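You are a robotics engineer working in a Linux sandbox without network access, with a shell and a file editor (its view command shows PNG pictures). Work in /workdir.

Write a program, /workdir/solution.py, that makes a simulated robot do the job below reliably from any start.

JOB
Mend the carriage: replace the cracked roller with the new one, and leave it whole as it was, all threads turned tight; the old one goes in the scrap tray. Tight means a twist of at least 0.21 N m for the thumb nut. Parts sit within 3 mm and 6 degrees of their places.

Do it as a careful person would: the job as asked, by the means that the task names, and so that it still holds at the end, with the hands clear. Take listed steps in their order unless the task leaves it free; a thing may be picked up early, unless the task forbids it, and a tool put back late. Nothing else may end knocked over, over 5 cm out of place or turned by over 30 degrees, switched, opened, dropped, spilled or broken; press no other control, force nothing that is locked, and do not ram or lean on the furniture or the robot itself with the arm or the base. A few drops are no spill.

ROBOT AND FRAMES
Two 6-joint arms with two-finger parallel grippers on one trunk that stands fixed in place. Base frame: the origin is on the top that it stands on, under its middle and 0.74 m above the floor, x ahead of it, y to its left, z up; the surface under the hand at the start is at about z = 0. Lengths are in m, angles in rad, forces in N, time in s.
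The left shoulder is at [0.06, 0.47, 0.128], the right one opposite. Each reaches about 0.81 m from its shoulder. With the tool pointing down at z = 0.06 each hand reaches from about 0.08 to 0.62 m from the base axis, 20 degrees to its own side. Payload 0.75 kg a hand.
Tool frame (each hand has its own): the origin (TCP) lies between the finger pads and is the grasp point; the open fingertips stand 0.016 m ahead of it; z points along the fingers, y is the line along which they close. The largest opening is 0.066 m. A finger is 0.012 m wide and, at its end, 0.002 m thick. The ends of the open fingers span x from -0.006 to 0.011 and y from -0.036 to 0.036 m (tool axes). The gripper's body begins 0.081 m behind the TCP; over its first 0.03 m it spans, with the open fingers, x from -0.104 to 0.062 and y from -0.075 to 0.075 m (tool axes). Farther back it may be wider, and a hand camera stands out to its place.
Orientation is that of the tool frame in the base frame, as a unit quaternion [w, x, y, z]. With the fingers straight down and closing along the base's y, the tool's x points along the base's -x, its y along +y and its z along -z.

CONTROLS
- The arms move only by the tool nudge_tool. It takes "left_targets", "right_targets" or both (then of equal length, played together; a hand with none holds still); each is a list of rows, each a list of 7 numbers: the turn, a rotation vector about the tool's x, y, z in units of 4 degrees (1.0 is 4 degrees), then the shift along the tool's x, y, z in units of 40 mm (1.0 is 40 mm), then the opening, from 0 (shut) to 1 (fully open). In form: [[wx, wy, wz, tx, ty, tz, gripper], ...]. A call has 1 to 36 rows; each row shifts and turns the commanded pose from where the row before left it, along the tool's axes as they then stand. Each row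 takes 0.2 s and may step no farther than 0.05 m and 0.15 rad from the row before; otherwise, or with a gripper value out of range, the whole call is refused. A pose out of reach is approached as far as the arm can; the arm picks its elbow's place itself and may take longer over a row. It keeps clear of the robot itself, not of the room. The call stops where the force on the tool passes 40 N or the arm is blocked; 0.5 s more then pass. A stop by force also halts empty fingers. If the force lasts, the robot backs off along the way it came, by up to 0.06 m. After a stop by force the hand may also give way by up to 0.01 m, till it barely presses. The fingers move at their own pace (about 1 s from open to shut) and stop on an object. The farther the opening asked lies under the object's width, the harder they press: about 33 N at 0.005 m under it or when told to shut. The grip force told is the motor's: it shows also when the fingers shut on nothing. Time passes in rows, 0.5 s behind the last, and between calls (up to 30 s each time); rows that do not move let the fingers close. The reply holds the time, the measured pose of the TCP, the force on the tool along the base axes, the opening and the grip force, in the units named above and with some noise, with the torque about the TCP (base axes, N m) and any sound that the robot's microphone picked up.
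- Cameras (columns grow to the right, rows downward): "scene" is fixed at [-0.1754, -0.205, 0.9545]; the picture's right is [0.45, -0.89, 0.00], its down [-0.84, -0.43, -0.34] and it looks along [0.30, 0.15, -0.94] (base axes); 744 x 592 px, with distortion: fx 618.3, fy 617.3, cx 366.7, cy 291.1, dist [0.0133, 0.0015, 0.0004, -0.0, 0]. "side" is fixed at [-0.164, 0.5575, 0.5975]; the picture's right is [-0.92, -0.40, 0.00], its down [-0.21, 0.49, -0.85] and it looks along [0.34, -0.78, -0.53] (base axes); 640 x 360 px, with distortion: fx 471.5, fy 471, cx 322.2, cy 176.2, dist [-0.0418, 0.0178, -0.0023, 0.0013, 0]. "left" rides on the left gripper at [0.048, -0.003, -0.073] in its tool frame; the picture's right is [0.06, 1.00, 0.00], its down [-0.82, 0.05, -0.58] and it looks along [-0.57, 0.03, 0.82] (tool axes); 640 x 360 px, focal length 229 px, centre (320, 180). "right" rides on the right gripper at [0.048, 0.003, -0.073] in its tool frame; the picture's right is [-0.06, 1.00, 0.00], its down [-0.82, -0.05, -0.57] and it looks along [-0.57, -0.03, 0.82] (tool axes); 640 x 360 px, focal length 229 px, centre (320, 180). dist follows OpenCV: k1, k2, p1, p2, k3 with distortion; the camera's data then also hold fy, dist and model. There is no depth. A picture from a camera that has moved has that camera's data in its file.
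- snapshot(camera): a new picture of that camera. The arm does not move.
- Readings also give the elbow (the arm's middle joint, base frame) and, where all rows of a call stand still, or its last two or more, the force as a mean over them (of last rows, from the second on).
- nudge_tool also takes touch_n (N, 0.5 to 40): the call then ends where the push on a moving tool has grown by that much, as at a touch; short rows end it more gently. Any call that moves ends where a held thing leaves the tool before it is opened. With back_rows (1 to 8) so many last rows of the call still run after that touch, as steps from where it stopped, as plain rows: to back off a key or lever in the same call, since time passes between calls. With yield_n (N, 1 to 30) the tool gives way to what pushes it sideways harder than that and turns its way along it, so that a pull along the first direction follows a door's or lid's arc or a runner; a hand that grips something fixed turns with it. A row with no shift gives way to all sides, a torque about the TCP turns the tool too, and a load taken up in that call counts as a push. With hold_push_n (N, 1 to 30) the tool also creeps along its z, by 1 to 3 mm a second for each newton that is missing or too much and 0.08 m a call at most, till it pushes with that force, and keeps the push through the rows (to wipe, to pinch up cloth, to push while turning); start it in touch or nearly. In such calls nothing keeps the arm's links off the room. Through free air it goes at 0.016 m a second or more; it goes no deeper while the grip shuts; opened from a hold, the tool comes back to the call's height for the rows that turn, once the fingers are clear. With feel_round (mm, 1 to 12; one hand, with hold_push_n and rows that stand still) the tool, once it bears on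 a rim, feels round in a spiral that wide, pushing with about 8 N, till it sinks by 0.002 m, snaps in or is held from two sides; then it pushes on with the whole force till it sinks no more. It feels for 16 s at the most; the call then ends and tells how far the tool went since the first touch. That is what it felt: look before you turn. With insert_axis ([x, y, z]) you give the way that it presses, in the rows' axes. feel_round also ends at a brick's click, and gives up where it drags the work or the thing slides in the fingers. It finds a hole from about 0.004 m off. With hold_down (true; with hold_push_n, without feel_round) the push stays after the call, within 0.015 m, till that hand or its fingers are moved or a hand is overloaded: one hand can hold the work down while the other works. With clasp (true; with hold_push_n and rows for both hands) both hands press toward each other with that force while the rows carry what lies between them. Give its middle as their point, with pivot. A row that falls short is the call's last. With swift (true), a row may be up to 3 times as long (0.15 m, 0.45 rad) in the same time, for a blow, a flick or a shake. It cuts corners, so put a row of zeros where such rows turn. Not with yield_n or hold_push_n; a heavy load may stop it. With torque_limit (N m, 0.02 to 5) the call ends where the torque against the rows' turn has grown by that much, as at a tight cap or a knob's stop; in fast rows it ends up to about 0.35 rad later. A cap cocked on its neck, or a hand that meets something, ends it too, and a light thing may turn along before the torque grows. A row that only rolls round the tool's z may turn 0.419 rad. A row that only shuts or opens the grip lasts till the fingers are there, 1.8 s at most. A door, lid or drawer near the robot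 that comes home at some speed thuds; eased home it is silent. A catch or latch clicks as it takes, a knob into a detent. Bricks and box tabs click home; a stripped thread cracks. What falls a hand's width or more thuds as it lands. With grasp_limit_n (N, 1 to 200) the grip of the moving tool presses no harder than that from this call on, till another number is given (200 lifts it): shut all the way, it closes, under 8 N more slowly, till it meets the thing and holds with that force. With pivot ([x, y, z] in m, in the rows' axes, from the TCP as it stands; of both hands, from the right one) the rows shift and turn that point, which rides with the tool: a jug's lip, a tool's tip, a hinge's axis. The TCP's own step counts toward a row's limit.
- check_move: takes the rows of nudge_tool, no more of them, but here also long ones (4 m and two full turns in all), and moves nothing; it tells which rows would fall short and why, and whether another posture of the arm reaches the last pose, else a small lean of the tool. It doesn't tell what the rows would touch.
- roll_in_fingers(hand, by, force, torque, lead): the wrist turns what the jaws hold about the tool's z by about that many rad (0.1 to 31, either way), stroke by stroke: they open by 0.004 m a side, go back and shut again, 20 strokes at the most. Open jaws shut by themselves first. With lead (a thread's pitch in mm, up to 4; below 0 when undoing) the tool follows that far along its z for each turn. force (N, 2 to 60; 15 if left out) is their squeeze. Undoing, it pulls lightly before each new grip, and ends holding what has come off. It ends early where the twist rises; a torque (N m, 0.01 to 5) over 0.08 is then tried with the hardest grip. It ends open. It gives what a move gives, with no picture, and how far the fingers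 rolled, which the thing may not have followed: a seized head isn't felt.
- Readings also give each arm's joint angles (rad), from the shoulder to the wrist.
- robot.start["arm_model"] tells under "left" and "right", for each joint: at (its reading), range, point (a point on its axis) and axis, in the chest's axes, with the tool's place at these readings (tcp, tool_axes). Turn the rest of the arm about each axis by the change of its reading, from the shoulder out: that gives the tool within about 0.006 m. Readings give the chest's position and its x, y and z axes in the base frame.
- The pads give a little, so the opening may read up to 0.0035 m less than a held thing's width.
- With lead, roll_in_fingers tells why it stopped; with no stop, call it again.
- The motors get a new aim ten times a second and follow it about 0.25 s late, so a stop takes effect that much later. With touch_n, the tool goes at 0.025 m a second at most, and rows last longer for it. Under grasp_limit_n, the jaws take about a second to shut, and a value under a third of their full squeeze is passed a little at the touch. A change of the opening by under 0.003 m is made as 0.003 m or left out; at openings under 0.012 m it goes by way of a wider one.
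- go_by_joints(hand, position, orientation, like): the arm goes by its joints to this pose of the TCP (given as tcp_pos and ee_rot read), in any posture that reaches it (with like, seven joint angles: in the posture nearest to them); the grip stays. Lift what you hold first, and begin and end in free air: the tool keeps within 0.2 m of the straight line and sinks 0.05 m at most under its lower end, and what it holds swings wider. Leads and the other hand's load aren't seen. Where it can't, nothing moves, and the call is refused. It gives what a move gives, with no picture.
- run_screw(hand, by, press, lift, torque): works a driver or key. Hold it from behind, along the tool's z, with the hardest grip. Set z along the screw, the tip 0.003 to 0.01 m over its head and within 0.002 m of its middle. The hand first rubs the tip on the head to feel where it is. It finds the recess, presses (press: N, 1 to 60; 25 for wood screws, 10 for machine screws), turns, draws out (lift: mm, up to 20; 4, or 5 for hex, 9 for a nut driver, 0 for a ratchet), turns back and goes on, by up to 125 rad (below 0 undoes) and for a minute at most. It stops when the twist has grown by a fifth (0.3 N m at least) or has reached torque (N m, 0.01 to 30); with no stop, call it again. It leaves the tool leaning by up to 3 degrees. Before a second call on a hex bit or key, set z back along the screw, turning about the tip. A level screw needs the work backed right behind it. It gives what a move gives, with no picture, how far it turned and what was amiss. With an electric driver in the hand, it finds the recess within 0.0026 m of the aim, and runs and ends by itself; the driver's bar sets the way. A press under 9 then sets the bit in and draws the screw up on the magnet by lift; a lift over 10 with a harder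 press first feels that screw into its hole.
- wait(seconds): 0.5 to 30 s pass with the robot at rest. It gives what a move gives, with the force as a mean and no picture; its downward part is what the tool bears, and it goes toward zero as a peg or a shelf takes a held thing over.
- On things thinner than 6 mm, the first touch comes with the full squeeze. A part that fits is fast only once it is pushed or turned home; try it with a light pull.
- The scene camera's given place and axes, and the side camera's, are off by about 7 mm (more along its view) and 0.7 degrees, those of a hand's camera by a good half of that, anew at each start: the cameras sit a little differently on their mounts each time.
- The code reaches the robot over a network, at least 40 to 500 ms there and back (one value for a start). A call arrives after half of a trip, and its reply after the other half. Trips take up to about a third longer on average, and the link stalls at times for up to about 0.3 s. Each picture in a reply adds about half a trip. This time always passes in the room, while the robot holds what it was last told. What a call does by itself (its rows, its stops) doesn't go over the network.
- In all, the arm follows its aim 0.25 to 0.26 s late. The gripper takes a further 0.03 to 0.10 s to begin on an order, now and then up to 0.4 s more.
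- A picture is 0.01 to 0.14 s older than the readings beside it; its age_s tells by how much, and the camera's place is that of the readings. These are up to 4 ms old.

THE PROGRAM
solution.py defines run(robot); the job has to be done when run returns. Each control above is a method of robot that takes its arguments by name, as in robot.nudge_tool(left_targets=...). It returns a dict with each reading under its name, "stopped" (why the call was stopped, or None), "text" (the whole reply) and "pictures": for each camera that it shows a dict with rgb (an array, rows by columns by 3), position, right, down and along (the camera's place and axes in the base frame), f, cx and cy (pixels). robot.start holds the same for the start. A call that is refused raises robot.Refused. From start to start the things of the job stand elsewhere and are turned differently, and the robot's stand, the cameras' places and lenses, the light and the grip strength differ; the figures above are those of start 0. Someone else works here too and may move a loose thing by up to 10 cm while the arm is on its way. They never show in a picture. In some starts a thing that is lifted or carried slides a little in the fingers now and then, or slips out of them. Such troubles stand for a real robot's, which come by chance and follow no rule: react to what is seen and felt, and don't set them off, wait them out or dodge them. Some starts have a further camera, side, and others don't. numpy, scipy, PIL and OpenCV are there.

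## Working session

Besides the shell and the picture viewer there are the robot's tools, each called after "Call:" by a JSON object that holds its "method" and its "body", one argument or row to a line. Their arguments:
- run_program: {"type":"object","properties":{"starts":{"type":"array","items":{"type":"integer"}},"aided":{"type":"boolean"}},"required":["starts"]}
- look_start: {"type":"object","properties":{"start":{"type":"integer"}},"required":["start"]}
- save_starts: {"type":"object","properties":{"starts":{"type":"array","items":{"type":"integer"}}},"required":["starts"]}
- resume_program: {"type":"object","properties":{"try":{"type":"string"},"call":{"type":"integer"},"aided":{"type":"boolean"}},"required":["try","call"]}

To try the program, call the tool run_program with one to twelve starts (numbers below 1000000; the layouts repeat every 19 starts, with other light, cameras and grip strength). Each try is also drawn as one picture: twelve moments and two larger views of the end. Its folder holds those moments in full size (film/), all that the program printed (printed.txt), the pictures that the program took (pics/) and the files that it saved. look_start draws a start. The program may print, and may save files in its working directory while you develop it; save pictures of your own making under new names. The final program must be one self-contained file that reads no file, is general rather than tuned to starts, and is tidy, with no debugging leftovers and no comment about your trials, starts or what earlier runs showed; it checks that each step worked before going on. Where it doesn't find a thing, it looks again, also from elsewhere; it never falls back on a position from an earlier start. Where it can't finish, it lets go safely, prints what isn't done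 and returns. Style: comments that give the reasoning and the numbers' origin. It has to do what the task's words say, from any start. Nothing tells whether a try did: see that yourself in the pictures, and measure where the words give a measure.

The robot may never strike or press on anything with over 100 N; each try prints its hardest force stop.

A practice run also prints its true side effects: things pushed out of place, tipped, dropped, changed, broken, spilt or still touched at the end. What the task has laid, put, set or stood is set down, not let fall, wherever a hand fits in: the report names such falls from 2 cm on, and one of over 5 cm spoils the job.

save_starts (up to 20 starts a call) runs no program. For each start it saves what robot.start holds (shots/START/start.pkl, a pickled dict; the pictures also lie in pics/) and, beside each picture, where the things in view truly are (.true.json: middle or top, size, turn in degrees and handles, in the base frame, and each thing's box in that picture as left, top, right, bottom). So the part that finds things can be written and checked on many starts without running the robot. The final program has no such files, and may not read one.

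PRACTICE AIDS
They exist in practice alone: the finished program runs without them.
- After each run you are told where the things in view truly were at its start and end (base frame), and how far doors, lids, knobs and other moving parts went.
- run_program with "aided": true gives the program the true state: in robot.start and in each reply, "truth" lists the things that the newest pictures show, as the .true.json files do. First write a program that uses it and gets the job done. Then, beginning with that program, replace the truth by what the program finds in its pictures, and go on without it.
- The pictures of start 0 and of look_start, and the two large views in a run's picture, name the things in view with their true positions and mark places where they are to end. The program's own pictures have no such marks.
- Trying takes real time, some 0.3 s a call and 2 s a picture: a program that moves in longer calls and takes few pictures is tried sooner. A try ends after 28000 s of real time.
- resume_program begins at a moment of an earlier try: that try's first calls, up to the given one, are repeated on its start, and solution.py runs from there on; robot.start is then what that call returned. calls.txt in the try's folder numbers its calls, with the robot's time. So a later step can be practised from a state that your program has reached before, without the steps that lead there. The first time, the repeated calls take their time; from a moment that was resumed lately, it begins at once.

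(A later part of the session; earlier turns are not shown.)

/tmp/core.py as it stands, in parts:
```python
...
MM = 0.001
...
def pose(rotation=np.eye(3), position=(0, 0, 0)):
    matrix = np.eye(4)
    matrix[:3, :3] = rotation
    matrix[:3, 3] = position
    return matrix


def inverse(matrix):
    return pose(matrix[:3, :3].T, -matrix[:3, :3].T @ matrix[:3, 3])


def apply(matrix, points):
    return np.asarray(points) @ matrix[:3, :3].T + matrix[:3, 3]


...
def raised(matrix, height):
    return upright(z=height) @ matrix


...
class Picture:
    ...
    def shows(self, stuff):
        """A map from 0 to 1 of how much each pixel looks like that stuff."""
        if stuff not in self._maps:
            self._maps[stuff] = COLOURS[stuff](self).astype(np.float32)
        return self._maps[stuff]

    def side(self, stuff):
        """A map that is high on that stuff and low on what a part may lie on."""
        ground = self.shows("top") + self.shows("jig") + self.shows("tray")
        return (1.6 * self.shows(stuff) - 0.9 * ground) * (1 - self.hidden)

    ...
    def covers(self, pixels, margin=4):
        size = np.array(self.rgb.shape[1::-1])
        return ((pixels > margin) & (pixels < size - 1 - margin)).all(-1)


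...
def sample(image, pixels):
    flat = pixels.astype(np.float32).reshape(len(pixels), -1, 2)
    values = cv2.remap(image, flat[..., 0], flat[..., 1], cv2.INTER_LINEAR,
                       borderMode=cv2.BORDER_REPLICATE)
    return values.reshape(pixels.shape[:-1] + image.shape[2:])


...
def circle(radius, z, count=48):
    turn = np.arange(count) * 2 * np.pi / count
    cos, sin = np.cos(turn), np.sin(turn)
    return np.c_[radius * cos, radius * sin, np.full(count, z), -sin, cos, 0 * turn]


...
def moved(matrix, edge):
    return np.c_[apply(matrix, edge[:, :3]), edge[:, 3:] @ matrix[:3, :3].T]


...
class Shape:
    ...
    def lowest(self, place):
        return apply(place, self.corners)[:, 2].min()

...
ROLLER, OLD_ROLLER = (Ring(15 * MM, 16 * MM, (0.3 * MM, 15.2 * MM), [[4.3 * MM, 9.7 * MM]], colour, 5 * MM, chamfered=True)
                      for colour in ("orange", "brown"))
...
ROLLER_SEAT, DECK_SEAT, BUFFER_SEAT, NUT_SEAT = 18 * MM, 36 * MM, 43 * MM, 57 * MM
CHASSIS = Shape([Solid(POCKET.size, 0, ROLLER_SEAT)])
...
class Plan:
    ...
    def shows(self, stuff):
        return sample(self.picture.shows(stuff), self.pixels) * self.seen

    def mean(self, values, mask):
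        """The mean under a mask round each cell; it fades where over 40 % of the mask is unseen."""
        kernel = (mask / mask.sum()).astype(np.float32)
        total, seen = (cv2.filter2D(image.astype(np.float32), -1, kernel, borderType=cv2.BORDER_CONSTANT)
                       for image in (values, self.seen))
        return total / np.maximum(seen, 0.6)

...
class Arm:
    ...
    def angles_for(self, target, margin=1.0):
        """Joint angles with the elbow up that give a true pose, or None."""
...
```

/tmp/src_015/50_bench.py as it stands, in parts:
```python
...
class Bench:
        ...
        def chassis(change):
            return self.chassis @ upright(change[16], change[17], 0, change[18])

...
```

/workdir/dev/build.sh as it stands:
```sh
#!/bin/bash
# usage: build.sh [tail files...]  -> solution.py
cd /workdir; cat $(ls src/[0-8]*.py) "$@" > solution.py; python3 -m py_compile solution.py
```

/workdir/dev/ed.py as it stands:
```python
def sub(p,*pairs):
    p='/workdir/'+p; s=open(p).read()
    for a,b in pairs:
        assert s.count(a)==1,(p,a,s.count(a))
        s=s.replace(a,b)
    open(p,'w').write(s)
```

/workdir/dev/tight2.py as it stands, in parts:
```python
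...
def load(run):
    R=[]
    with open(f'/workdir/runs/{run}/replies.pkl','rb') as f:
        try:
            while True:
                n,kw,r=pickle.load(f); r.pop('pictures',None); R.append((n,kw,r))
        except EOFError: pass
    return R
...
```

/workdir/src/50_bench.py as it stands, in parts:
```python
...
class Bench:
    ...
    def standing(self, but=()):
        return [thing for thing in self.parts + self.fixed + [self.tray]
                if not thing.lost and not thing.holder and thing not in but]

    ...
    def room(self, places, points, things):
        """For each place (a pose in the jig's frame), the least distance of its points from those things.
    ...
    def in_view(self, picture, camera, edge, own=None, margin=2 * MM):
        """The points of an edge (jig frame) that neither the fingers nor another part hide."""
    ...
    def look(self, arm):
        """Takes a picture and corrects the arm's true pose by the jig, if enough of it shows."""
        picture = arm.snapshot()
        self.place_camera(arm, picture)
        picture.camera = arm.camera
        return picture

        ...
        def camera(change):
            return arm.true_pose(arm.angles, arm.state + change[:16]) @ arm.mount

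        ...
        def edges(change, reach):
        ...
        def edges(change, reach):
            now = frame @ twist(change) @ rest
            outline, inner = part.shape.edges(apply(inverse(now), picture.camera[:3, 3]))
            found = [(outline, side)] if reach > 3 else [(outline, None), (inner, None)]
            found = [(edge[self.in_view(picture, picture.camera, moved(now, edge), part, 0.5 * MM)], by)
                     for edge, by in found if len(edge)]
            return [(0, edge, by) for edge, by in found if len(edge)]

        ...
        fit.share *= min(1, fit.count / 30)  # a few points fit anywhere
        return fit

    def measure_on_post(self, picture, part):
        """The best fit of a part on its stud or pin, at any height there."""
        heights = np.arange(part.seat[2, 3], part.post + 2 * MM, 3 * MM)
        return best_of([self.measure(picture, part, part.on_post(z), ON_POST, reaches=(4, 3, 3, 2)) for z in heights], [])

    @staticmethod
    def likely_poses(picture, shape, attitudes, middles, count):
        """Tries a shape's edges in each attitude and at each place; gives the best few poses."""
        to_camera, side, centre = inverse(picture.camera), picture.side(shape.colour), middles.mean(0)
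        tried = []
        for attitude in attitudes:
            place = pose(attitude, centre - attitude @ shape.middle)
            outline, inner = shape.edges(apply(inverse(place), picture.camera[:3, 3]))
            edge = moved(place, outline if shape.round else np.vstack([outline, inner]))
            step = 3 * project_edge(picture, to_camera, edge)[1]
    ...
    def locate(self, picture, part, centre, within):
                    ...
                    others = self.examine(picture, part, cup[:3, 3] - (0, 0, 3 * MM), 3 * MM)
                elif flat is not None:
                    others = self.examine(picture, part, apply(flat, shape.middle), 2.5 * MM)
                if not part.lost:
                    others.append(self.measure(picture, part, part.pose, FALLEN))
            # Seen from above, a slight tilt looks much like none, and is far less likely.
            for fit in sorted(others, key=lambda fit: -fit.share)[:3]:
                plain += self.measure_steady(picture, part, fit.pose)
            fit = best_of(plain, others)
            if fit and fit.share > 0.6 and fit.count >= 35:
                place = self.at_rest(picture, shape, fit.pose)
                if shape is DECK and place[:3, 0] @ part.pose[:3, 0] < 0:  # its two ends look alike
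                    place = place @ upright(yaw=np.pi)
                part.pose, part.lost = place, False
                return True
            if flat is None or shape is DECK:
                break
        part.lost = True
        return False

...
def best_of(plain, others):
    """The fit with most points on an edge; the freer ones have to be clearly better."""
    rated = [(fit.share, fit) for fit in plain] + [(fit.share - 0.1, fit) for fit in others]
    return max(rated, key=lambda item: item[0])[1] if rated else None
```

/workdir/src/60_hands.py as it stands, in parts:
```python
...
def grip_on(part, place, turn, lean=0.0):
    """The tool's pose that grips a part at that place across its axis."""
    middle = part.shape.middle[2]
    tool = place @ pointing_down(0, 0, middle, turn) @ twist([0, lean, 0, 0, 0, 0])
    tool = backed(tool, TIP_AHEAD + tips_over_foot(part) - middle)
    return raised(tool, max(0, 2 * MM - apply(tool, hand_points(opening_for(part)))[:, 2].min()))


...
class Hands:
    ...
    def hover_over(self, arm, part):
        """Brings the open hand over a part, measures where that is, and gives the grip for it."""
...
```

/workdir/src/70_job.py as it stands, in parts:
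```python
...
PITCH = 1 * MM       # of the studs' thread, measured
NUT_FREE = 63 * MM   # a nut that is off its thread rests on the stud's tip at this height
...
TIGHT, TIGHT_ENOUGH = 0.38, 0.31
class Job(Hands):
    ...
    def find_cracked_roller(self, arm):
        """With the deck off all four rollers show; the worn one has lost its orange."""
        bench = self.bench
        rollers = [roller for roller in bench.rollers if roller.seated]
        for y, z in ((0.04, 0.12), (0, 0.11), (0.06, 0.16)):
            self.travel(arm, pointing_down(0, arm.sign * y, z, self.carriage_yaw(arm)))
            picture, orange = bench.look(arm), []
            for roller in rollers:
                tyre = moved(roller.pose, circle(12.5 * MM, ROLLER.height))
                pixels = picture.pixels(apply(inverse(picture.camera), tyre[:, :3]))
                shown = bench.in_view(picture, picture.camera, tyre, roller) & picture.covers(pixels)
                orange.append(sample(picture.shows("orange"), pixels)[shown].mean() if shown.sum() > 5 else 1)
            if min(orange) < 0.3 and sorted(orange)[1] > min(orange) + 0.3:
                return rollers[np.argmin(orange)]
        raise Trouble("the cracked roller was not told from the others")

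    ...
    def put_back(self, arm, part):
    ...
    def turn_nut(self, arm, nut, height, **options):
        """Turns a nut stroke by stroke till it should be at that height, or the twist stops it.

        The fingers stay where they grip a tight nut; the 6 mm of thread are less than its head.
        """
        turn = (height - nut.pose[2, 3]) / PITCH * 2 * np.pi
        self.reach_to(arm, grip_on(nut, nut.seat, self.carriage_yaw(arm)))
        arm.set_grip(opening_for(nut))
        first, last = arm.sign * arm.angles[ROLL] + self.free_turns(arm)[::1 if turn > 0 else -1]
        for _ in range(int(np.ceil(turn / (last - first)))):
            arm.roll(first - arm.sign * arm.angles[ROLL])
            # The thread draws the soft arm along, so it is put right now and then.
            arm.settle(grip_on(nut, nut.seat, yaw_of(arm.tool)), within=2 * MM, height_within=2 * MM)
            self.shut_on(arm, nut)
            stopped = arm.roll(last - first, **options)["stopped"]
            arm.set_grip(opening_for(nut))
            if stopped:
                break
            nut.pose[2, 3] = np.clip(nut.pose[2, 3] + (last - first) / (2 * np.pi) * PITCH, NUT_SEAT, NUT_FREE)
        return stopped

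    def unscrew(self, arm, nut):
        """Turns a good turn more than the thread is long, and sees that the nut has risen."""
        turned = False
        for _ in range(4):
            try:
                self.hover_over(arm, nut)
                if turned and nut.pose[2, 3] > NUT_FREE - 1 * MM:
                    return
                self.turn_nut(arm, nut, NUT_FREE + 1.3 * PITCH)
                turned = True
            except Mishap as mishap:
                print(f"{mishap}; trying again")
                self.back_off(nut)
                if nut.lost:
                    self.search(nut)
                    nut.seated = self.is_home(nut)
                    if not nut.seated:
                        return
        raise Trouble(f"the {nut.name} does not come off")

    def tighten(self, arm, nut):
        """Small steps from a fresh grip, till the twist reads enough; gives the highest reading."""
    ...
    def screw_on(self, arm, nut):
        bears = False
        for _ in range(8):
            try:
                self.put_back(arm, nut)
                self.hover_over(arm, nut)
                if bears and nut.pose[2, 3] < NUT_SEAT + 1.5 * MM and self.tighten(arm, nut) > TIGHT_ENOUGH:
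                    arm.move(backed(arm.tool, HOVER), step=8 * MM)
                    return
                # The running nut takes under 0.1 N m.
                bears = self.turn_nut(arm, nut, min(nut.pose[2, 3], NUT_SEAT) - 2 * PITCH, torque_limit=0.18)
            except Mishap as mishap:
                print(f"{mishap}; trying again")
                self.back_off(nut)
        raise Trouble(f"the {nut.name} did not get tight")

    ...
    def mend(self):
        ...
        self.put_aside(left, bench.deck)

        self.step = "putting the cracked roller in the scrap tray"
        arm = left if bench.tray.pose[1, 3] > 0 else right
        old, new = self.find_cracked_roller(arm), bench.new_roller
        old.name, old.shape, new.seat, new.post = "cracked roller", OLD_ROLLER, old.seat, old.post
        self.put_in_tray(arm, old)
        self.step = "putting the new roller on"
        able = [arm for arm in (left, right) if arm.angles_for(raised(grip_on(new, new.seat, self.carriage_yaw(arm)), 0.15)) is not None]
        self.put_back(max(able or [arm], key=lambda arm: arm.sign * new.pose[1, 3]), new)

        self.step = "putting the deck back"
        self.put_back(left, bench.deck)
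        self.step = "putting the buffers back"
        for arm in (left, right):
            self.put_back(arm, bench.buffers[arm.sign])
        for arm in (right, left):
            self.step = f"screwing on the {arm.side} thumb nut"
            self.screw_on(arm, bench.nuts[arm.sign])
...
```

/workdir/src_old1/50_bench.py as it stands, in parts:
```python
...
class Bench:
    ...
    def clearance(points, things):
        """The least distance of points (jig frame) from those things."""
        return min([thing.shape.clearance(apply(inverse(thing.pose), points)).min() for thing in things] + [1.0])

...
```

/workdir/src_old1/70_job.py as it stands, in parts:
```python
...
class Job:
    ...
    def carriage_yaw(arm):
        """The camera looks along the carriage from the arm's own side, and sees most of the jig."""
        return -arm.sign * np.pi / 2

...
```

```bash
cd /workdir && python3 - <<'EOF'
import sys; sys.path.insert(0,'dev')
from ed import sub
sub('src/50_bench.py',
('''            fit = best_of(plain, others)
            if fit and fit.share > 0.6 and fit.count >= 35:
                place = self.at_rest(picture, shape, fit.pose)
''','''            fit = best_of(*([fit for fit in fits if self.is_credible(picture, part, fit)] for fits in (plain, others)))
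            if fit:
                place = self.at_rest(picture, shape, fit.pose)
'''),
('''    @staticmethod
    def at_rest(''','''    def is_credible(self, picture, part, fit):
        """The carriage's straight edges can pass for a ring seen from its side.

        A true one has its colour just within its outline, lies on something, and isn't inside the chassis.
        """
        shape = part.shape
        if fit.share < 0.6 or fit.count < 35:
            return False
        if not shape.round:
            return True
        place = self.at_rest(picture, shape, fit.pose)
        within = shape.edges(apply(inverse(place), picture.camera[:3, 3]))[0]
        within[:, :3] += 0.18 * (shape.middle - within[:, :3])
        return (self.share_of(picture, shape.colour, moved(place, within), part) > 0.4
                and (shape.lowest(place) < 8 * MM or self.room([place], shape.corners, self.standing([part]))[0] < 7 * MM)
                and CHASSIS.clearance(apply(place, shape.corners)).min() > -4 * MM)

    def share_of(self, picture, stuff, edge, own):
        """How much of an edge's points in view show that stuff; not a number if too few are in view."""
        pixels = picture.pixels(apply(inverse(picture.camera), edge[:, :3]))
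        shown = self.in_view(picture, picture.camera, edge, own) & picture.covers(pixels)
        return sample(picture.shows(stuff), pixels)[shown].mean() if shown.sum() > 5 else np.nan

    @staticmethod
    def at_rest('''))
sub('src/70_job.py',
('''            picture, orange = bench.look(arm), []
            for roller in rollers:
                tyre = moved(roller.pose, circle(12.5 * MM, ROLLER.height))
                pixels = picture.pixels(apply(inverse(picture.camera), tyre[:, :3]))
                shown = bench.in_view(picture, picture.camera, tyre, roller) & picture.covers(pixels)
                orange.append(sample(picture.shows("orange"), pixels)[shown].mean() if shown.sum() > 5 else 1)
''','''            picture, tyre = bench.look(arm), circle(12.5 * MM, ROLLER.height)
            orange = [bench.share_of(picture, "orange", moved(roller.pose, tyre), roller) for roller in rollers]
            orange = np.nan_to_num(orange, nan=1)
'''),
('''        bears = False
        for _ in range(8):
            try:
                self.put_back(arm, nut)
                self.hover_over(arm, nut)
                if bears and nut.pose[2, 3] < NUT_SEAT + 1.5 * MM and self.tighten(arm, nut) > TIGHT_ENOUGH:
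''','''        """Runs the nut down, sees that it is, and tightens it; a weak grip has to do with a little less."""
        for enough in np.linspace(TIGHT, TIGHT_ENOUGH, 8):
            try:
                self.put_back(arm, nut)
                self.hover_over(arm, nut)
                if nut.pose[2, 3] < NUT_SEAT + 1.5 * MM and self.tighten(arm, nut) >= enough:
'''),
('''                bears = self.turn_nut(''','''                self.turn_nut('''),
('''            nut.pose[2, 3] = np.clip(nut.pose[2, 3] + (last - first) / (2 * np.pi) * PITCH, NUT_SEAT, NUT_FREE)
        return stopped
''','''            nut.pose[2, 3] = np.clip(nut.pose[2, 3] + (last - first) / (2 * np.pi) * PITCH, NUT_SEAT, NUT_FREE)
'''))
EOF
(OMP_NUM_THREADS=1 python3 dev/evalc.py buffer nut roller deck > /tmp/ev.txt 2>&1 &) ; rm -f /tmp/ph/*; OMP_NUM_THREADS=1 timeout 570 python3 dev/phantom.py buffer,nut,roller,"cracked roller" 018_start107 018_start116 018_start119 018_start120 018_start137 018_start39 2>&1 | tail -30; cat /tmp/ev.txt | cut -c1-200
```

```text
018_start107 509 cracked roller [ -3.8 110.8  48.3] tilt 35 low 33
018_start119 125 buffer [ -11.8 -109.8   67.2] tilt 52 low 48
018_start119 143 buffer [ -26.5 -167.9   19.3] tilt 87 low 0
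018_start119 346 cracked roller [23.  37.3 28.5] tilt 1 low 20
018_start119 457 buffer [ -10.1 -110.    66.7] tilt 53 low 47
018_start120 273 cracked roller [23.5 36.9 28.7] tilt 2 low 20
018_start120 360 nut [ -35.5 -176.     8. ] tilt 0 low -0
018_start137 237 cracked roller [ 25.5 -39.   27.5] tilt 1 low 19
018_start137 278 nut [ -24.3 -173.9    8. ] tilt 0 low -0
018_start137 303 nut [ -24.2 -173.5    8. ] tilt 0 low -0
{'buffer': array([88,  3]), 'nut': array([88,  3]), 'roller': array([88,  0]), 'cracked roller': array([88,  4])}
buffer 1 401 loose tilt 41/0 [-56.9 -43.5  -5.6] d 176 [ 0. 70. 50.] unseen
buffer 1 405 NOT FOUND 1 [ 0. 70. 50.]
buffer 1 410 loose tilt 0/0 [ -74.  -243.9  -43. ] d 155 [ 0. 71. 50.] 
buffer 11 94 loose tilt 0/9 [ 0.7  0.1 -3. ] d 196 [  17. -129.   10.] 
buffer 11 96 loose tilt 25/9 [-0.2 -1.9  4.3] d 128 [  17. -129.   10.] 
buffer 11 103 held tilt 2/9 [-0.4 -1.6  0.4] d 94 [  21. -225.   42.] 
buffer 2 96 held tilt 1/11 [-0.6 -1.6  0.4] d 103 [  10. -245.   45.] 
buffer 2 300 held tilt 1/7 [-0.4  0.2 -0.5] d 95 [ 1. 71. 76.] 
buffer 2 303 held tilt 2/8 [0.5 0.1 0.1] d 96 [ 0. 69. 67.] 
buffer 3 307 held tilt 2/12 [-0.1  0.5 -0.6] d 100 [-17. 179.  42.] 
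buffer 3 320 held tilt 1/7 [-0.5  0.7 -0.5] d 100 [ 2. 72. 80.] 
buffer 3 349 held tilt 9/2 [-0.9 -0.4 -0.9] d 98 [  0. -71.  76.] 
buffer 3 353 held tilt 2/12 [-0.4  0.4 -0.5] d 98 [ -1. -69.  68.] 
buffer 6 198 held tilt 10/0 [-0.1  0.5 -0. ] d 100 [ 0. 71. 77.] 
buffer 9 414 held tilt 2/8 [ 0.1 -0.7  0.3] d 93 [  0. -68.  75.] 
buffer 9 417 held tilt 2/10 [-0.6 -0.5 -0.2] d 92 [  1. -68.  69.] 
buffer bad 16 of 192 held err med [-0.3  0.1 -0.1  0.6] p90 [0.6 1.1 0.8 5.4] 17s
nut 1 85 loose tilt 115/180 [-2.7  2.3  7.9] d 211 [ -44. -200.    8.] unseen
nut 14 84 loose tilt 91/90 [-4.7  4.  -4.1] d 219 [ -67. -153.   18.] 
nut 14 92 NOT FOUND 90 [ -67. -153.   18.]
nut 14 103 loose tilt 114/90 [ 1.3 -1.4 -2.2] d 141 [ -67. -153.   18.] 
nut 14 118 NOT FOUND 90 [ -58. -152.   18.]
nut 14 120 NOT FOUND 90 [ -58. -152.   18.]
nut 14 125 loose tilt 83/90 [-0.5  1.7 -3.9] d 196 [ -58. -152.   18.] 
nut 14 143 NOT FOUND 90 [ -54. -159.   18.]
nut 3 162 loose tilt 180/180 [-6.8  0.3  0.1] d 136 [-115.  150.    8.] 
nut 3 477 held tilt 11/156 [-2.1 -0.4 -6.1] d 96 [ 7. 72. 84.] 
nut 3 479 held tilt 1/160 [ 0.7 -1.4 -5.5] d 96 [ 1. 72. 89.] 
nut 3 485 held tilt 0/159 [-0.3 -2.5 -5.1] d 96 [ 1. 74. 82.] 
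nut 3 497 held tilt 3/161 [-0.1 -1.4 -6.1] d 96 [ 0. 73. 82.] 
nut 3 501 held tilt 4/161 [ 0.4 -2.1 -5.6] d 96 [ 1. 72. 81.] 
nut 3 506 held tilt 0/158 [ 0.4 -1.9 -5.4] d 96 [ 0. 71. 75.] 
nut 9 170 loose tilt 173/180 [-0.8  0.3  1.6] d 200 [-135.  109.    8.] 
nut 9 466 loose tilt 109/180 [-1.6 -3.2  7.6] d 156 [138. -52.   8.] unseen
nut 9 472 loose tilt 0/180 [0.8 0.1 0. ] d 192 [138. -52.   8.] 
nut 9 503 held tilt 1/179 [-0.4 -0.4 -5. ] d 92 [  4. -69.  91.] 
nut 9 757 loose tilt 129/90 [  4.8 -10.4   1.7] d 256 [-151.  -30.   14.] 
nut bad 20 of 162 held err med [-0.3 -0.1 -0.   0.4] p90 [0.9 1.1 1.6 3.6] 80s
roller 17 255 held tilt 86/90 [-0.5 -0.   3.6] d 102 [ -50. -196.   31.] 
roller 6 251 loose tilt 65/46 [-4.  -1.6  0.7] d 130 [-98. -61.  16.] 
roller 6 260 held tilt 66/43 [-3.4 -1.9 -0.3] d 91 [-99. -59.  32.] 
roller bad 3 of 128 held err med [-0.5  0.  -0.4  0.8] p90 [0.9 1.  1.  1.6] 15s
deck 1 290 NOT FOUND 16 [47. 85. 32.]
deck 9 241 loose tilt 1/7 [ 0.1  0.1 -2.1] d 209 [-72.  95.  11.] 
deck bad 2 of 147 held err med [-0.2  0.1 -0.6  0.3] p90 [0.7 0.8 1.3 0.5] 103s
```

```bash
cd /workdir && grep -E "011_start14 |011_start1 40" /tmp/ft.txt; python3 - <<'EOF'
import sys; sys.path.insert(0,'/workdir/dev')
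from cases import *
for c in pickle.load(open('/tmp/nutcases.pkl','rb')):
    if c['run']=='011_start14' and not c['held']: print(c['n'],c['args'],c['true'][0]*1000,c['true'][1].get('tilt'))
EOF
```

```text
T right_buffer 011_start1 401 err 72 col 0.52 gap 3 low 27 tilt 41 [-56.9  26.5  44.4]
T right_buffer 011_start1 403 err 85 col 0.36 gap -1 low 17 tilt 65 [-34.9  -6.7  36.9]
T right_thumb_nut 011_start14 84 err 7 col 0.39 gap -21 low 0 tilt 90 [ -71.8 -149.3   13.8]
T right_thumb_nut 011_start14 86 err 5 col 0.42 gap -20 low 0 tilt 91 [ -65.6 -156.    13.9]
T right_thumb_nut 011_start14 90 err 1 col 0.48 gap -1 low 4 tilt 90 [ -66.6 -153.7   17.8]
T right_thumb_nut 011_start14 92 err 6 col 0.35 gap -21 low 0 tilt 90 [ -65.3 -156.4   13.8]
T right_thumb_nut 011_start14 94 err 1 col 0.46 gap -1 low 4 tilt 90 [ -67.3 -154.    17.9]
T right_thumb_nut 011_start14 97 err 1 col 0.45 gap -1 low 4 tilt 89 [ -66.7 -153.7   18. ]
T right_thumb_nut 011_start14 99 err 1 col 0.40 gap -2 low 3 tilt 91 [ -67.1 -154.    17.4]
T right_thumb_nut 011_start14 103 err 1 col 0.38 gap -1 low 4 tilt 91 [ -67.2 -154.    17.8]
T right_thumb_nut 011_start14 111 err 1 col 0.47 gap -1 low 4 tilt 91 [ -58.  -152.5   17.4]
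T right_thumb_nut 011_start14 115 err 4 col 0.49 gap -13 low 0 tilt 90 [ -57.4 -151.3   13.8]
T right_thumb_nut 011_start14 118 err 2 col 0.33 gap -1 low 3 tilt 90 [ -59.8 -151.8   16.9]
T right_thumb_nut 011_start14 120 err 1 col 0.29 gap -1 low 3 tilt 90 [ -58.  -152.9   17.1]
T right_thumb_nut 011_start14 125 err 4 col 0.36 gap -14 low 0 tilt 90 [ -57.5 -151.7   13.8]
T right_thumb_nut 011_start14 127 err 0 col 0.50 gap -1 low 4 tilt 91 [ -58.  -152.4   18. ]
T right_thumb_nut 011_start14 138 err 1 col 0.51 gap -1 low 3 tilt 91 [ -53.8 -159.5   17.3]
T right_thumb_nut 011_start14 140 err 1 col 0.55 gap -0 low 4 tilt 90 [ -54.5 -160.2   18.3]
T right_thumb_nut 011_start14 143 err 6 col 0.33 gap -23 low 0 tilt 90 [ -51.1 -162.4   13.8]
T right_thumb_nut 011_start14 147 err 4 col 0.32 gap -23 low 0 tilt 90 [ -53.3 -158.6   13.8]
T right_thumb_nut 011_start14 149 err 4 col 0.51 gap -24 low 0 tilt 90 [ -54.  -159.5   13.8]
T right_thumb_nut 011_start14 153 err 4 col 0.57 gap -24 low 0 tilt 90 [ -54.8 -158.9   13.8]
T right_thumb_nut 011_start14 164 err 1 col 0.54 gap -1 low 4 tilt 90 [ -53.6 -159.5   17.7]
T right_thumb_nut 011_start14 166 err 4 col 0.49 gap -24 low 0 tilt 90 [ -53.5 -159.    13.8]
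84 (array([ 0. , -0.2]), 0.25) [ -67. -153.   10.] 90
86 (array([-0.1, -0.1]), 0.12) [ -67. -153.   10.] 90
90 (array([-0.1, -0.1]), 0.25) [ -67. -153.   10.] 90
92 (array([-0.1, -0.2]), 0.12) [ -67. -153.   10.] 90
94 (array([-0.1, -0.2]), 0.12) [ -67. -153.   10.] 90
97 (array([-0.1, -0.2]), 0.12) [ -67. -153.   10.] 90
99 (array([-0.1, -0.2]), 0.12) [ -67. -153.   10.] 90
103 (array([-0.1, -0.2]), 0.12) [ -67. -153.   10.] 90
111 (array([-0.1, -0.2]), 0.12) [ -58. -152.   10.] 90
115 (array([-0.1, -0.2]), 0.25) [ -58. -152.   10.] 90
118 (array([-0.1, -0.2]), 0.12) [ -58. -152.   10.] 90
120 (array([-0.1, -0.2]), 0.12) [ -58. -152.   10.] 90
125 (array([-0. , -0.2]), 0.25) [ -58. -152.   10.] 90
127 (array([-0.1, -0.2]), 0.12) [ -58. -152.   10.] 90
138 (array([-0.1, -0.2]), 0.12) [ -54. -159.   10.] 90
140 (array([-0.1, -0.2]), 0.12) [ -54. -159.   10.] 90
143 (array([-0.1, -0.2]), 0.12) [ -54. -159.   10.] 90
147 (array([-0. , -0.2]), 0.25) [ -54. -159.   10.] 90
149 (array([-0.1, -0.2]), 0.12) [ -54. -159.   10.] 90
153 (array([-0.1, -0.2]), 0.25) [ -54. -159.   10.] 90
159 (array([-0.1, -0.2]), 0.12) [ -54. -159.   10.] 90
164 (array([-0.1, -0.2]), 0.25) [ -54. -159.   10.] 90
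166 (array([-0.1, -0.2]), 0.12) [ -54. -159.   10.] 90
```

```bash
cd /workdir && python3 - <<'EOF'
import sys; sys.path.insert(0,'dev')
from ed import sub
sub('src/50_bench.py',
('''        A true one has its colour just within its outline, lies on something, and isn't inside the chassis.
''','''        A true one has its colour just within its outline (least so brass that mirrors the tray),
        lies on something, and isn't inside the chassis.
'''),
('''moved(place, within), part) > 0.4''','''moved(place, within), part) > 0.25'''))
sub('src/70_job.py',
('''        able = [arm for arm in (left, right) if arm.angles_for(raised(grip_on(new, new.seat, self.carriage_yaw(arm)), 0.15)) is not None]
        self.put_back(max(able or [arm], key=lambda arm: arm.sign * new.pose[1, 3]), new)
''','''        able = [hand for hand in (left, right)
                if hand.angles_for(raised(grip_on(new, new.seat, self.carriage_yaw(hand)), 0.15)) is not None]
        self.put_back(max(able or [arm], key=lambda hand: hand.sign * new.pose[1, 3]), new)
'''))
EOF
cat dev/devtools.py; cat /tmp/drop.py; dev/build.sh dev/devtools.py /tmp/drop.py; (OMP_NUM_THREADS=1 timeout 500 python3 dev/fake.py 0 5 7 2>&1 | tail -12 &  OMP_NUM_THREADS=1 FUZZ=0.7 SEED=3 timeout 500 python3 dev/fake.py 9 17 3 2>&1 | tail -12; wait) | cut -c1-200
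```

```text
# ---- development helpers (not part of the final program)
import pickle, time, os, traceback, sys, re
np.set_printoptions(suppress=True, precision=2, linewidth=200)
REPLAY = None
LOG = True
SPY = None
class Spy:
    def __init__(self, robot, replay=None, upto=0):
        global SPY; SPY = self
        self._r = robot; self.Refused = getattr(robot, 'Refused', Exception); self.n = 0
        self.old = []
        if replay:
            with open(replay, 'rb') as f:
                try:
                    while len(self.old) <= upto: self.old.append(pickle.load(f))
                except EOFError: pass
        self.start = self.old[0][2] if replay else robot.start
        self.last = self.start; self.truth = self.start.get('truth')
        self.file = open('replies.pkl', 'wb') if robot is not None else None
        self.keep('start', {}, self.start)
    def keep(self, name, kw, r):
        if self.file: pickle.dump((name, kw, r), self.file); self.file.flush()
    @property
    def quiet(self): return self._r is not None and self.n < len(self.old) - 1
    def __getattr__(self, name):
        def call(**kw):
            self.n += 1
            if self.n < len(self.old):
                n0, kw0, r = self.old[self.n]
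                assert n0 == name, f'replay differs at {self.n}: {n0} / {name}'
            elif self._r is None: raise SystemExit('end of replay')
            else: r = inject(self._r, name, kw) or getattr(self._r, name)(**kw)
            self.keep(name, kw, r)
            if 'truth' in r: self.truth = r['truth']
            if 't' in r: self.last = r
            extra = {k: v for k, v in r.items() if k not in self.start and k not in ('truth', 'pictures', 'text', 'stopped') and 'taken' not in k and 'allow a turn' not in k and 'mean force' not in k}
            extra.pop('taken', None); extra = {k: v for k, v in extra.items() if 'stop' not in k}
            if r.get('stopped') or extra:
                say('   !', name, {k: v for k, v in kw.items() if 'targets' not in k}, '->', r.get('stopped'), extra)
            return r
        return call
DROP_CHANCE = 0.0
DROPPED = set()
def inject(robot, name, kw):
    """Development only: lets the load fall on the way, to practise getting it back."""
    global RNG
    arm = JOB.busy if 'JOB' in globals() else None
    if name != 'nudge_tool' or not arm or not arm.load or not getattr(SPY, 'travelling', 0) or not DROP_CHANCE: return None
    if 'RNG' not in globals(): RNG = np.random.default_rng([int(x) for x in re.findall(r'\d+', os.getcwd())])
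    key, rows = (arm.load.name, JOB.step), kw[arm.side + '_targets']
    if key in DROPPED or len(rows) < 9 or RNG.random() > DROP_CHANCE: return None
    DROPPED.add(key); k = int(RNG.integers(1, len(rows) - 4))
    wide = min(1, (2 * arm.load.shape.radius + 0.008) / WIDE_OPEN)
    robot.nudge_tool(**{arm.side + '_targets': rows[:k] + [r[:6] + [wide] for r in rows[k:k + 2]]})
    r = dict(robot.nudge_tool(**{arm.side + '_targets': [[0] * 7] * 2})); r['stopped'] = f'INJECTED DROP of {arm.load.name} row {k}/{len(rows)}'
    return r
def say(*a):
    if not SPY.quiet: print(f"[{SPY.n} {SPY.last['t']:.0f}s]", *a)
def mm(v): return np.round(np.asarray(v) * 1000, 1)
def tilt(T): return np.round(np.degrees(T[:2, 2] * np.sign(T[2, 2])), 1)
def show(T): return f"{mm(T[:3,3])} tilt {tilt(T)} yaw {np.degrees(yaw_of(T)):.1f}" if T is not None else 'None'
def draw(picture, fit):
    if SPY.quiet: return
    if not hasattr(picture, 'canvas'):
        picture.canvas = np.ascontiguousarray(cv2.resize(picture.rgb[..., ::-1], None, fx=2, fy=2, interpolation=cv2.INTER_CUBIC).clip(0, 255).astype(np.uint8))
    if fit is not None and fit.count:
        for u, c in zip(fit.seen, fit.close):
            cv2.circle(picture.canvas, tuple(np.round(u * 2 + .5).astype(int)), 1, (0, 0, 255) if c else (255, 255, 0), -1)
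    cv2.imwrite(f'v{SPY.n:03d}.jpg', picture.canvas, [cv2.IMWRITE_JPEG_QUALITY, 85])
def true_of(name, near):
    """True foot pose (jig frame, mm) of the nearest thing of that kind."""
    if not SPY.truth: return ''
    if not hasattr(SPY, 'origin') or callable(SPY.origin):
        found = [t for t in SPY.start.get('truth', []) if t['name'] == 'cup deck']
        SPY.origin = np.r_[found[0]['centre'][:2], 0] if found else np.zeros(3)
    key = [k for k in ('cracked roller', 'roller', 'nut', 'buffer', 'deck', 'tray') if k in name][0]
    half = {'buffer': 0.007, 'tray': 0.013}.get(key, 0.008)
    c = [(np.array(t['centre']) - SPY.origin - (0, 0, half), t) for t in SPY.truth if key in t['name'] and 'centre' in t]
    if not c: return 'true unseen'
    p, t = min(c, key=lambda v: np.linalg.norm(v[0] - near[:3, 3]))
    return f"true {mm(p)} tilt {t.get('tilt')} yaw {t['yaw'] + 90}"
def wrap(cls, name, after=None, before=None):
    if not hasattr(cls, name): return
    f = getattr(cls, name)
    def g(self, *a, **k):
        pre = before(self, *a, **k) if before else None
        r = f(self, *a, **k)
        if after: after(self, r, pre, *a, **k)
        return r
    setattr(cls, name, g)
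LAST = {}
wrap(Fit, '__init__', lambda self, *a, **k: LAST.update(fit=self))
wrap(Plan, 'find', lambda self, r, *a, **k: LAST.update(score=r[1]))
wrap(Arm, 'roll', lambda self, r, pre, *a, **k: LAST.setdefault('twists', []).append(self.torque[2]))
def _placed(self, r, pre, arm, picture):
    d = untwist(inverse(pre) @ arm.tool); f = LAST['fit']; draw(picture, f)
    say(f"    look {arm.side} {show(arm.tool)} | {'ok' if r else 'no'} {f.count} {f.share:.2f} innov {np.degrees(np.linalg.norm(d[:3])):.2f} {mm(d[3:])} chassis {mm(f.state[16:18])} {np.degrees(f.state[18]):.2f}")
wrap(Bench, 'place_camera', _placed, lambda self, arm, picture: arm.tool)
def _measured(self, f, pre, picture, part, guess, *a, **k):
    picture.fits = getattr(picture, 'fits', []) + [f]
def _post(self, f, pre, picture, part):
    if not getattr(self, 'inside', 0):
        _enter(self, picture, part, 'post'); self.inside = 0
        draw(picture, f); say(f"      on post {part.name} {show(f.pose)} n {f.count} {f.share:.2f} {true_of(part.name, f.pose)}")
wrap(Bench, 'measure', _measured); wrap(Bench, 'measure_on_post', _post)
def _enter(self, picture, part, *a, **k):
    self.inside = 1; picture.fits = []
    if not SPY.quiet:
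        arm = [x for x in JOB.arms.values() if np.allclose(x.camera, picture.camera)][0]
        pickle.dump(dict(n=SPY.n, name=part.name, held=part.holder is not None, guess=part.where(), args=a, camera=picture.camera, tool=arm.tool, opening=arm.opening, truth=SPY.truth,
            others=[(p.name, p.where()) for p in self.parts + [self.tray, self.leaflet, self.mast] if p is not part and not p.lost]), CASES); CASES.flush()
    return part.pose
def _located(self, r, pre, picture, part, *a):
    self.inside = 0; fits = picture.fits; f = max(fits, key=lambda f: f.share) if fits else None; draw(picture, f)
    say(f"      locate {part.name} {r} {show(part.pose)} T {np.degrees(tilt_of(part.pose)) if r else 0:.0f} shares", np.array([f.share for f in fits[:16]]), true_of(part.name, part.pose if part.pose is not None else np.eye(4)))
wrap(Bench, 'locate', _located, _enter)
def _load(self, r, pre, picture, part):
    self.inside = 0; fits = picture.fits; draw(picture, max(fits, key=lambda f: f.share)); d = untwist(inverse(pre) @ part.pose); h = part.pose
    slid = np.linalg.norm(d[3:]) > 2 * MM or np.linalg.norm(d[:3]) > 4 * DEG
    say(f"      held {part.name} {show(part.where())} hand {mm(h[:3,3])} {tilt(h)} {'SLID' if slid else ''} shares", np.array([f.share for f in fits]), true_of(part.name, part.where()))
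wrap(Bench, 'measure_load', _load, _enter)
wrap(Bench, 'is_bare', lambda self, r, pre, *a: say('    bare', r) if not r else None)
Bench.lies_on = staticmethod(lambda *a, f=Bench.lies_on: f(*a) or say('    NOT LYING THERE'))
wrap(Bench, 'spot', lambda self, r, pre, picture, thing, *a, **k: say('    spot', thing.name, show(r), f"{LAST['score']:.2f}", '' if getattr(self, 'inside', 0) else true_of(thing.name, r if r is not None else np.eye(4))))
wrap(Arm, 'settle', lambda self, r, pre, target, point=(0, 0, 0), *a, **k: say('    settle', r, 'in', SPY.n - pre, 'off', mm(apply(self.tool, point) - apply(target, point)), 'tilt', tilt(self.tool)), lambda *a, **k: SPY.n)
Arm.force = property(lambda self: np.array(SPY.last[self.side + '_contact_force']))
wrap(Arm, 'set_grip', lambda self, r, pre, *a, **k: say(f'    grip {self.opening*1000:.1f} {SPY.last[self.side + "_grasp_force"]} N {show(self.tool)} F {self.force}') if self.grip == 0 else None)
Arm_roll = Arm.roll
wrap(Arm, 'roll', lambda self, r, pre, *a, **k: say(f'    roll {a[0]:.2f} {show(self.tool)} F {self.force} T {self.torque[2]}', true_of('nut', self.tool)) if self.grip == 0 and abs(a[0]) > 0.1 else None)
wrap(Arm, 'move', lambda self, r, pre, *a, **k: say(f'    move {show(self.tool)} off {mm((self.tool - a[-1])[:3,3])} F {self.force}') if k.get('step', 1) < 0.0035 else None)
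wrap(Arm, 'calibrate_mount', lambda self, r, pre, *a: say('  mount', self.side, r, mm((self.mount @ inverse(self.stated_mount))[:3, 3])))
for _n in 'take set_down thread_on unscrew screw_on put_back put_aside put_in_tray calibrate search turn_nut'.split():
    wrap(Job, _n, None, lambda self, *a, _n=_n, **k: say(_n.upper(), *[x.name if isinstance(x, Thing) else x.side if isinstance(x, Arm) else show(x) if isinstance(x, np.ndarray) else round(x, 4) if isinstance(x, float) else '' for x in a]))
wrap(Job, 'survey', lambda self, r, pre: say('leaflet', self.bench.leaflet.lost, show(self.bench.leaflet.pose), 'mast', show(self.bench.mast.pose)))
wrap(Job, 'find_cracked_roller', lambda self, r, pre, *a: say('cracked', show(r.pose)))
wrap(Job, 'free_turns', lambda self, r, pre, *a: say('  stroke', np.array(r)))
wrap(Job, 'tighten', lambda self, r, pre, arm, nut: say('  twists', np.array(LAST['twists']), true_of('nut', arm.tool)), lambda *a: LAST.update(twists=[]))
wrap(Job, 'best_grip', lambda self, r, pre, arm, part, place, *a: say('    best grip', arm.side, show(r[0]), mm(r[1])) if tilt_of(place) > 0.17 or r[1] < 0.01 else None)
def _travel(self, arm, target, f=Hands.travel):
    SPY.travelling = 1
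    try: f(self, arm, target)
    finally: SPY.travelling = 0
    off = (arm.tool - target)[:3, 3]
    if np.linalg.norm(off) > 7 * MM: say('    arrived', arm.side, 'off', mm(off))
Hands.travel = _travel
def undo_test(label):
    arm, nut = JOB.arms[-1], JOB.bench.nuts[-1]
    JOB.hover_over(arm, nut); JOB.reach_to(arm, grip_on(nut, nut.seat, JOB.carriage_yaw(arm))); JOB.shut_on(arm, nut)
    LAST['twists'] = [arm.torque[2]]
    for _ in range(30): arm.roll(0.025)
    say('UNDO', label, np.array(LAST['twists'])); arm.set_grip(opening_for(nut)); arm.move(backed(arm.tool, HOVER), step=8 * MM)
UNDO = ()
def main(spy):
    undo = int((re.findall(r'\d+', os.getcwd()) or [-1])[-1]) in UNDO
    if undo:
        f = JOB.unscrew; JOB.unscrew = lambda arm, nut: (arm.sign < 0 and undo_test('before'), f(arm, nut))
    JOB.mend()
    if undo: undo_test('after'); JOB.rest()
def run(robot):
    global JOB, CASES
    spy = Spy(robot, *(REPLAY or ())); t0 = time.time(); CASES = open('cases.pkl', 'wb')
    out = sys.stdout
    if LOG: sys.stdout = open('log.txt', 'w', buffering=1)
    try:
        JOB = Job(spy); main(spy); result = 'DONE'
    except Exception as e:
        traceback.print_exc(file=sys.stdout); result = 'FAILED ' + repr(e) + ' in ' + JOB.step
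        if isinstance(e, Trouble): JOB.give_up()
    print(result); sys.stdout = out
    print(f"{result} call {spy.n} sim {spy.last['t']} real {time.time() - t0:.0f} cpu {time.process_time():.0f}")
DROP_CHANCE = 0.0
UNDO = ()
0 0 DONE call 407  []
5 0 DONE call 435  []
7 0 DONE call 436  []
9 3 DONE call 411  []
17 3 DONE call 521  []
3 3 DONE call 445  []
```

```bash
cd /workdir && printf 'DROP_CHANCE = 0.25\nUNDO = ()\n' > /tmp/drop.py && dev/build.sh dev/devtools.py /tmp/drop.py && df -h /workdir | tail -1 && du -sh runs
```

```text
/dev/vda        252G  9.7G   72G  12% /
7.2G	runs
```

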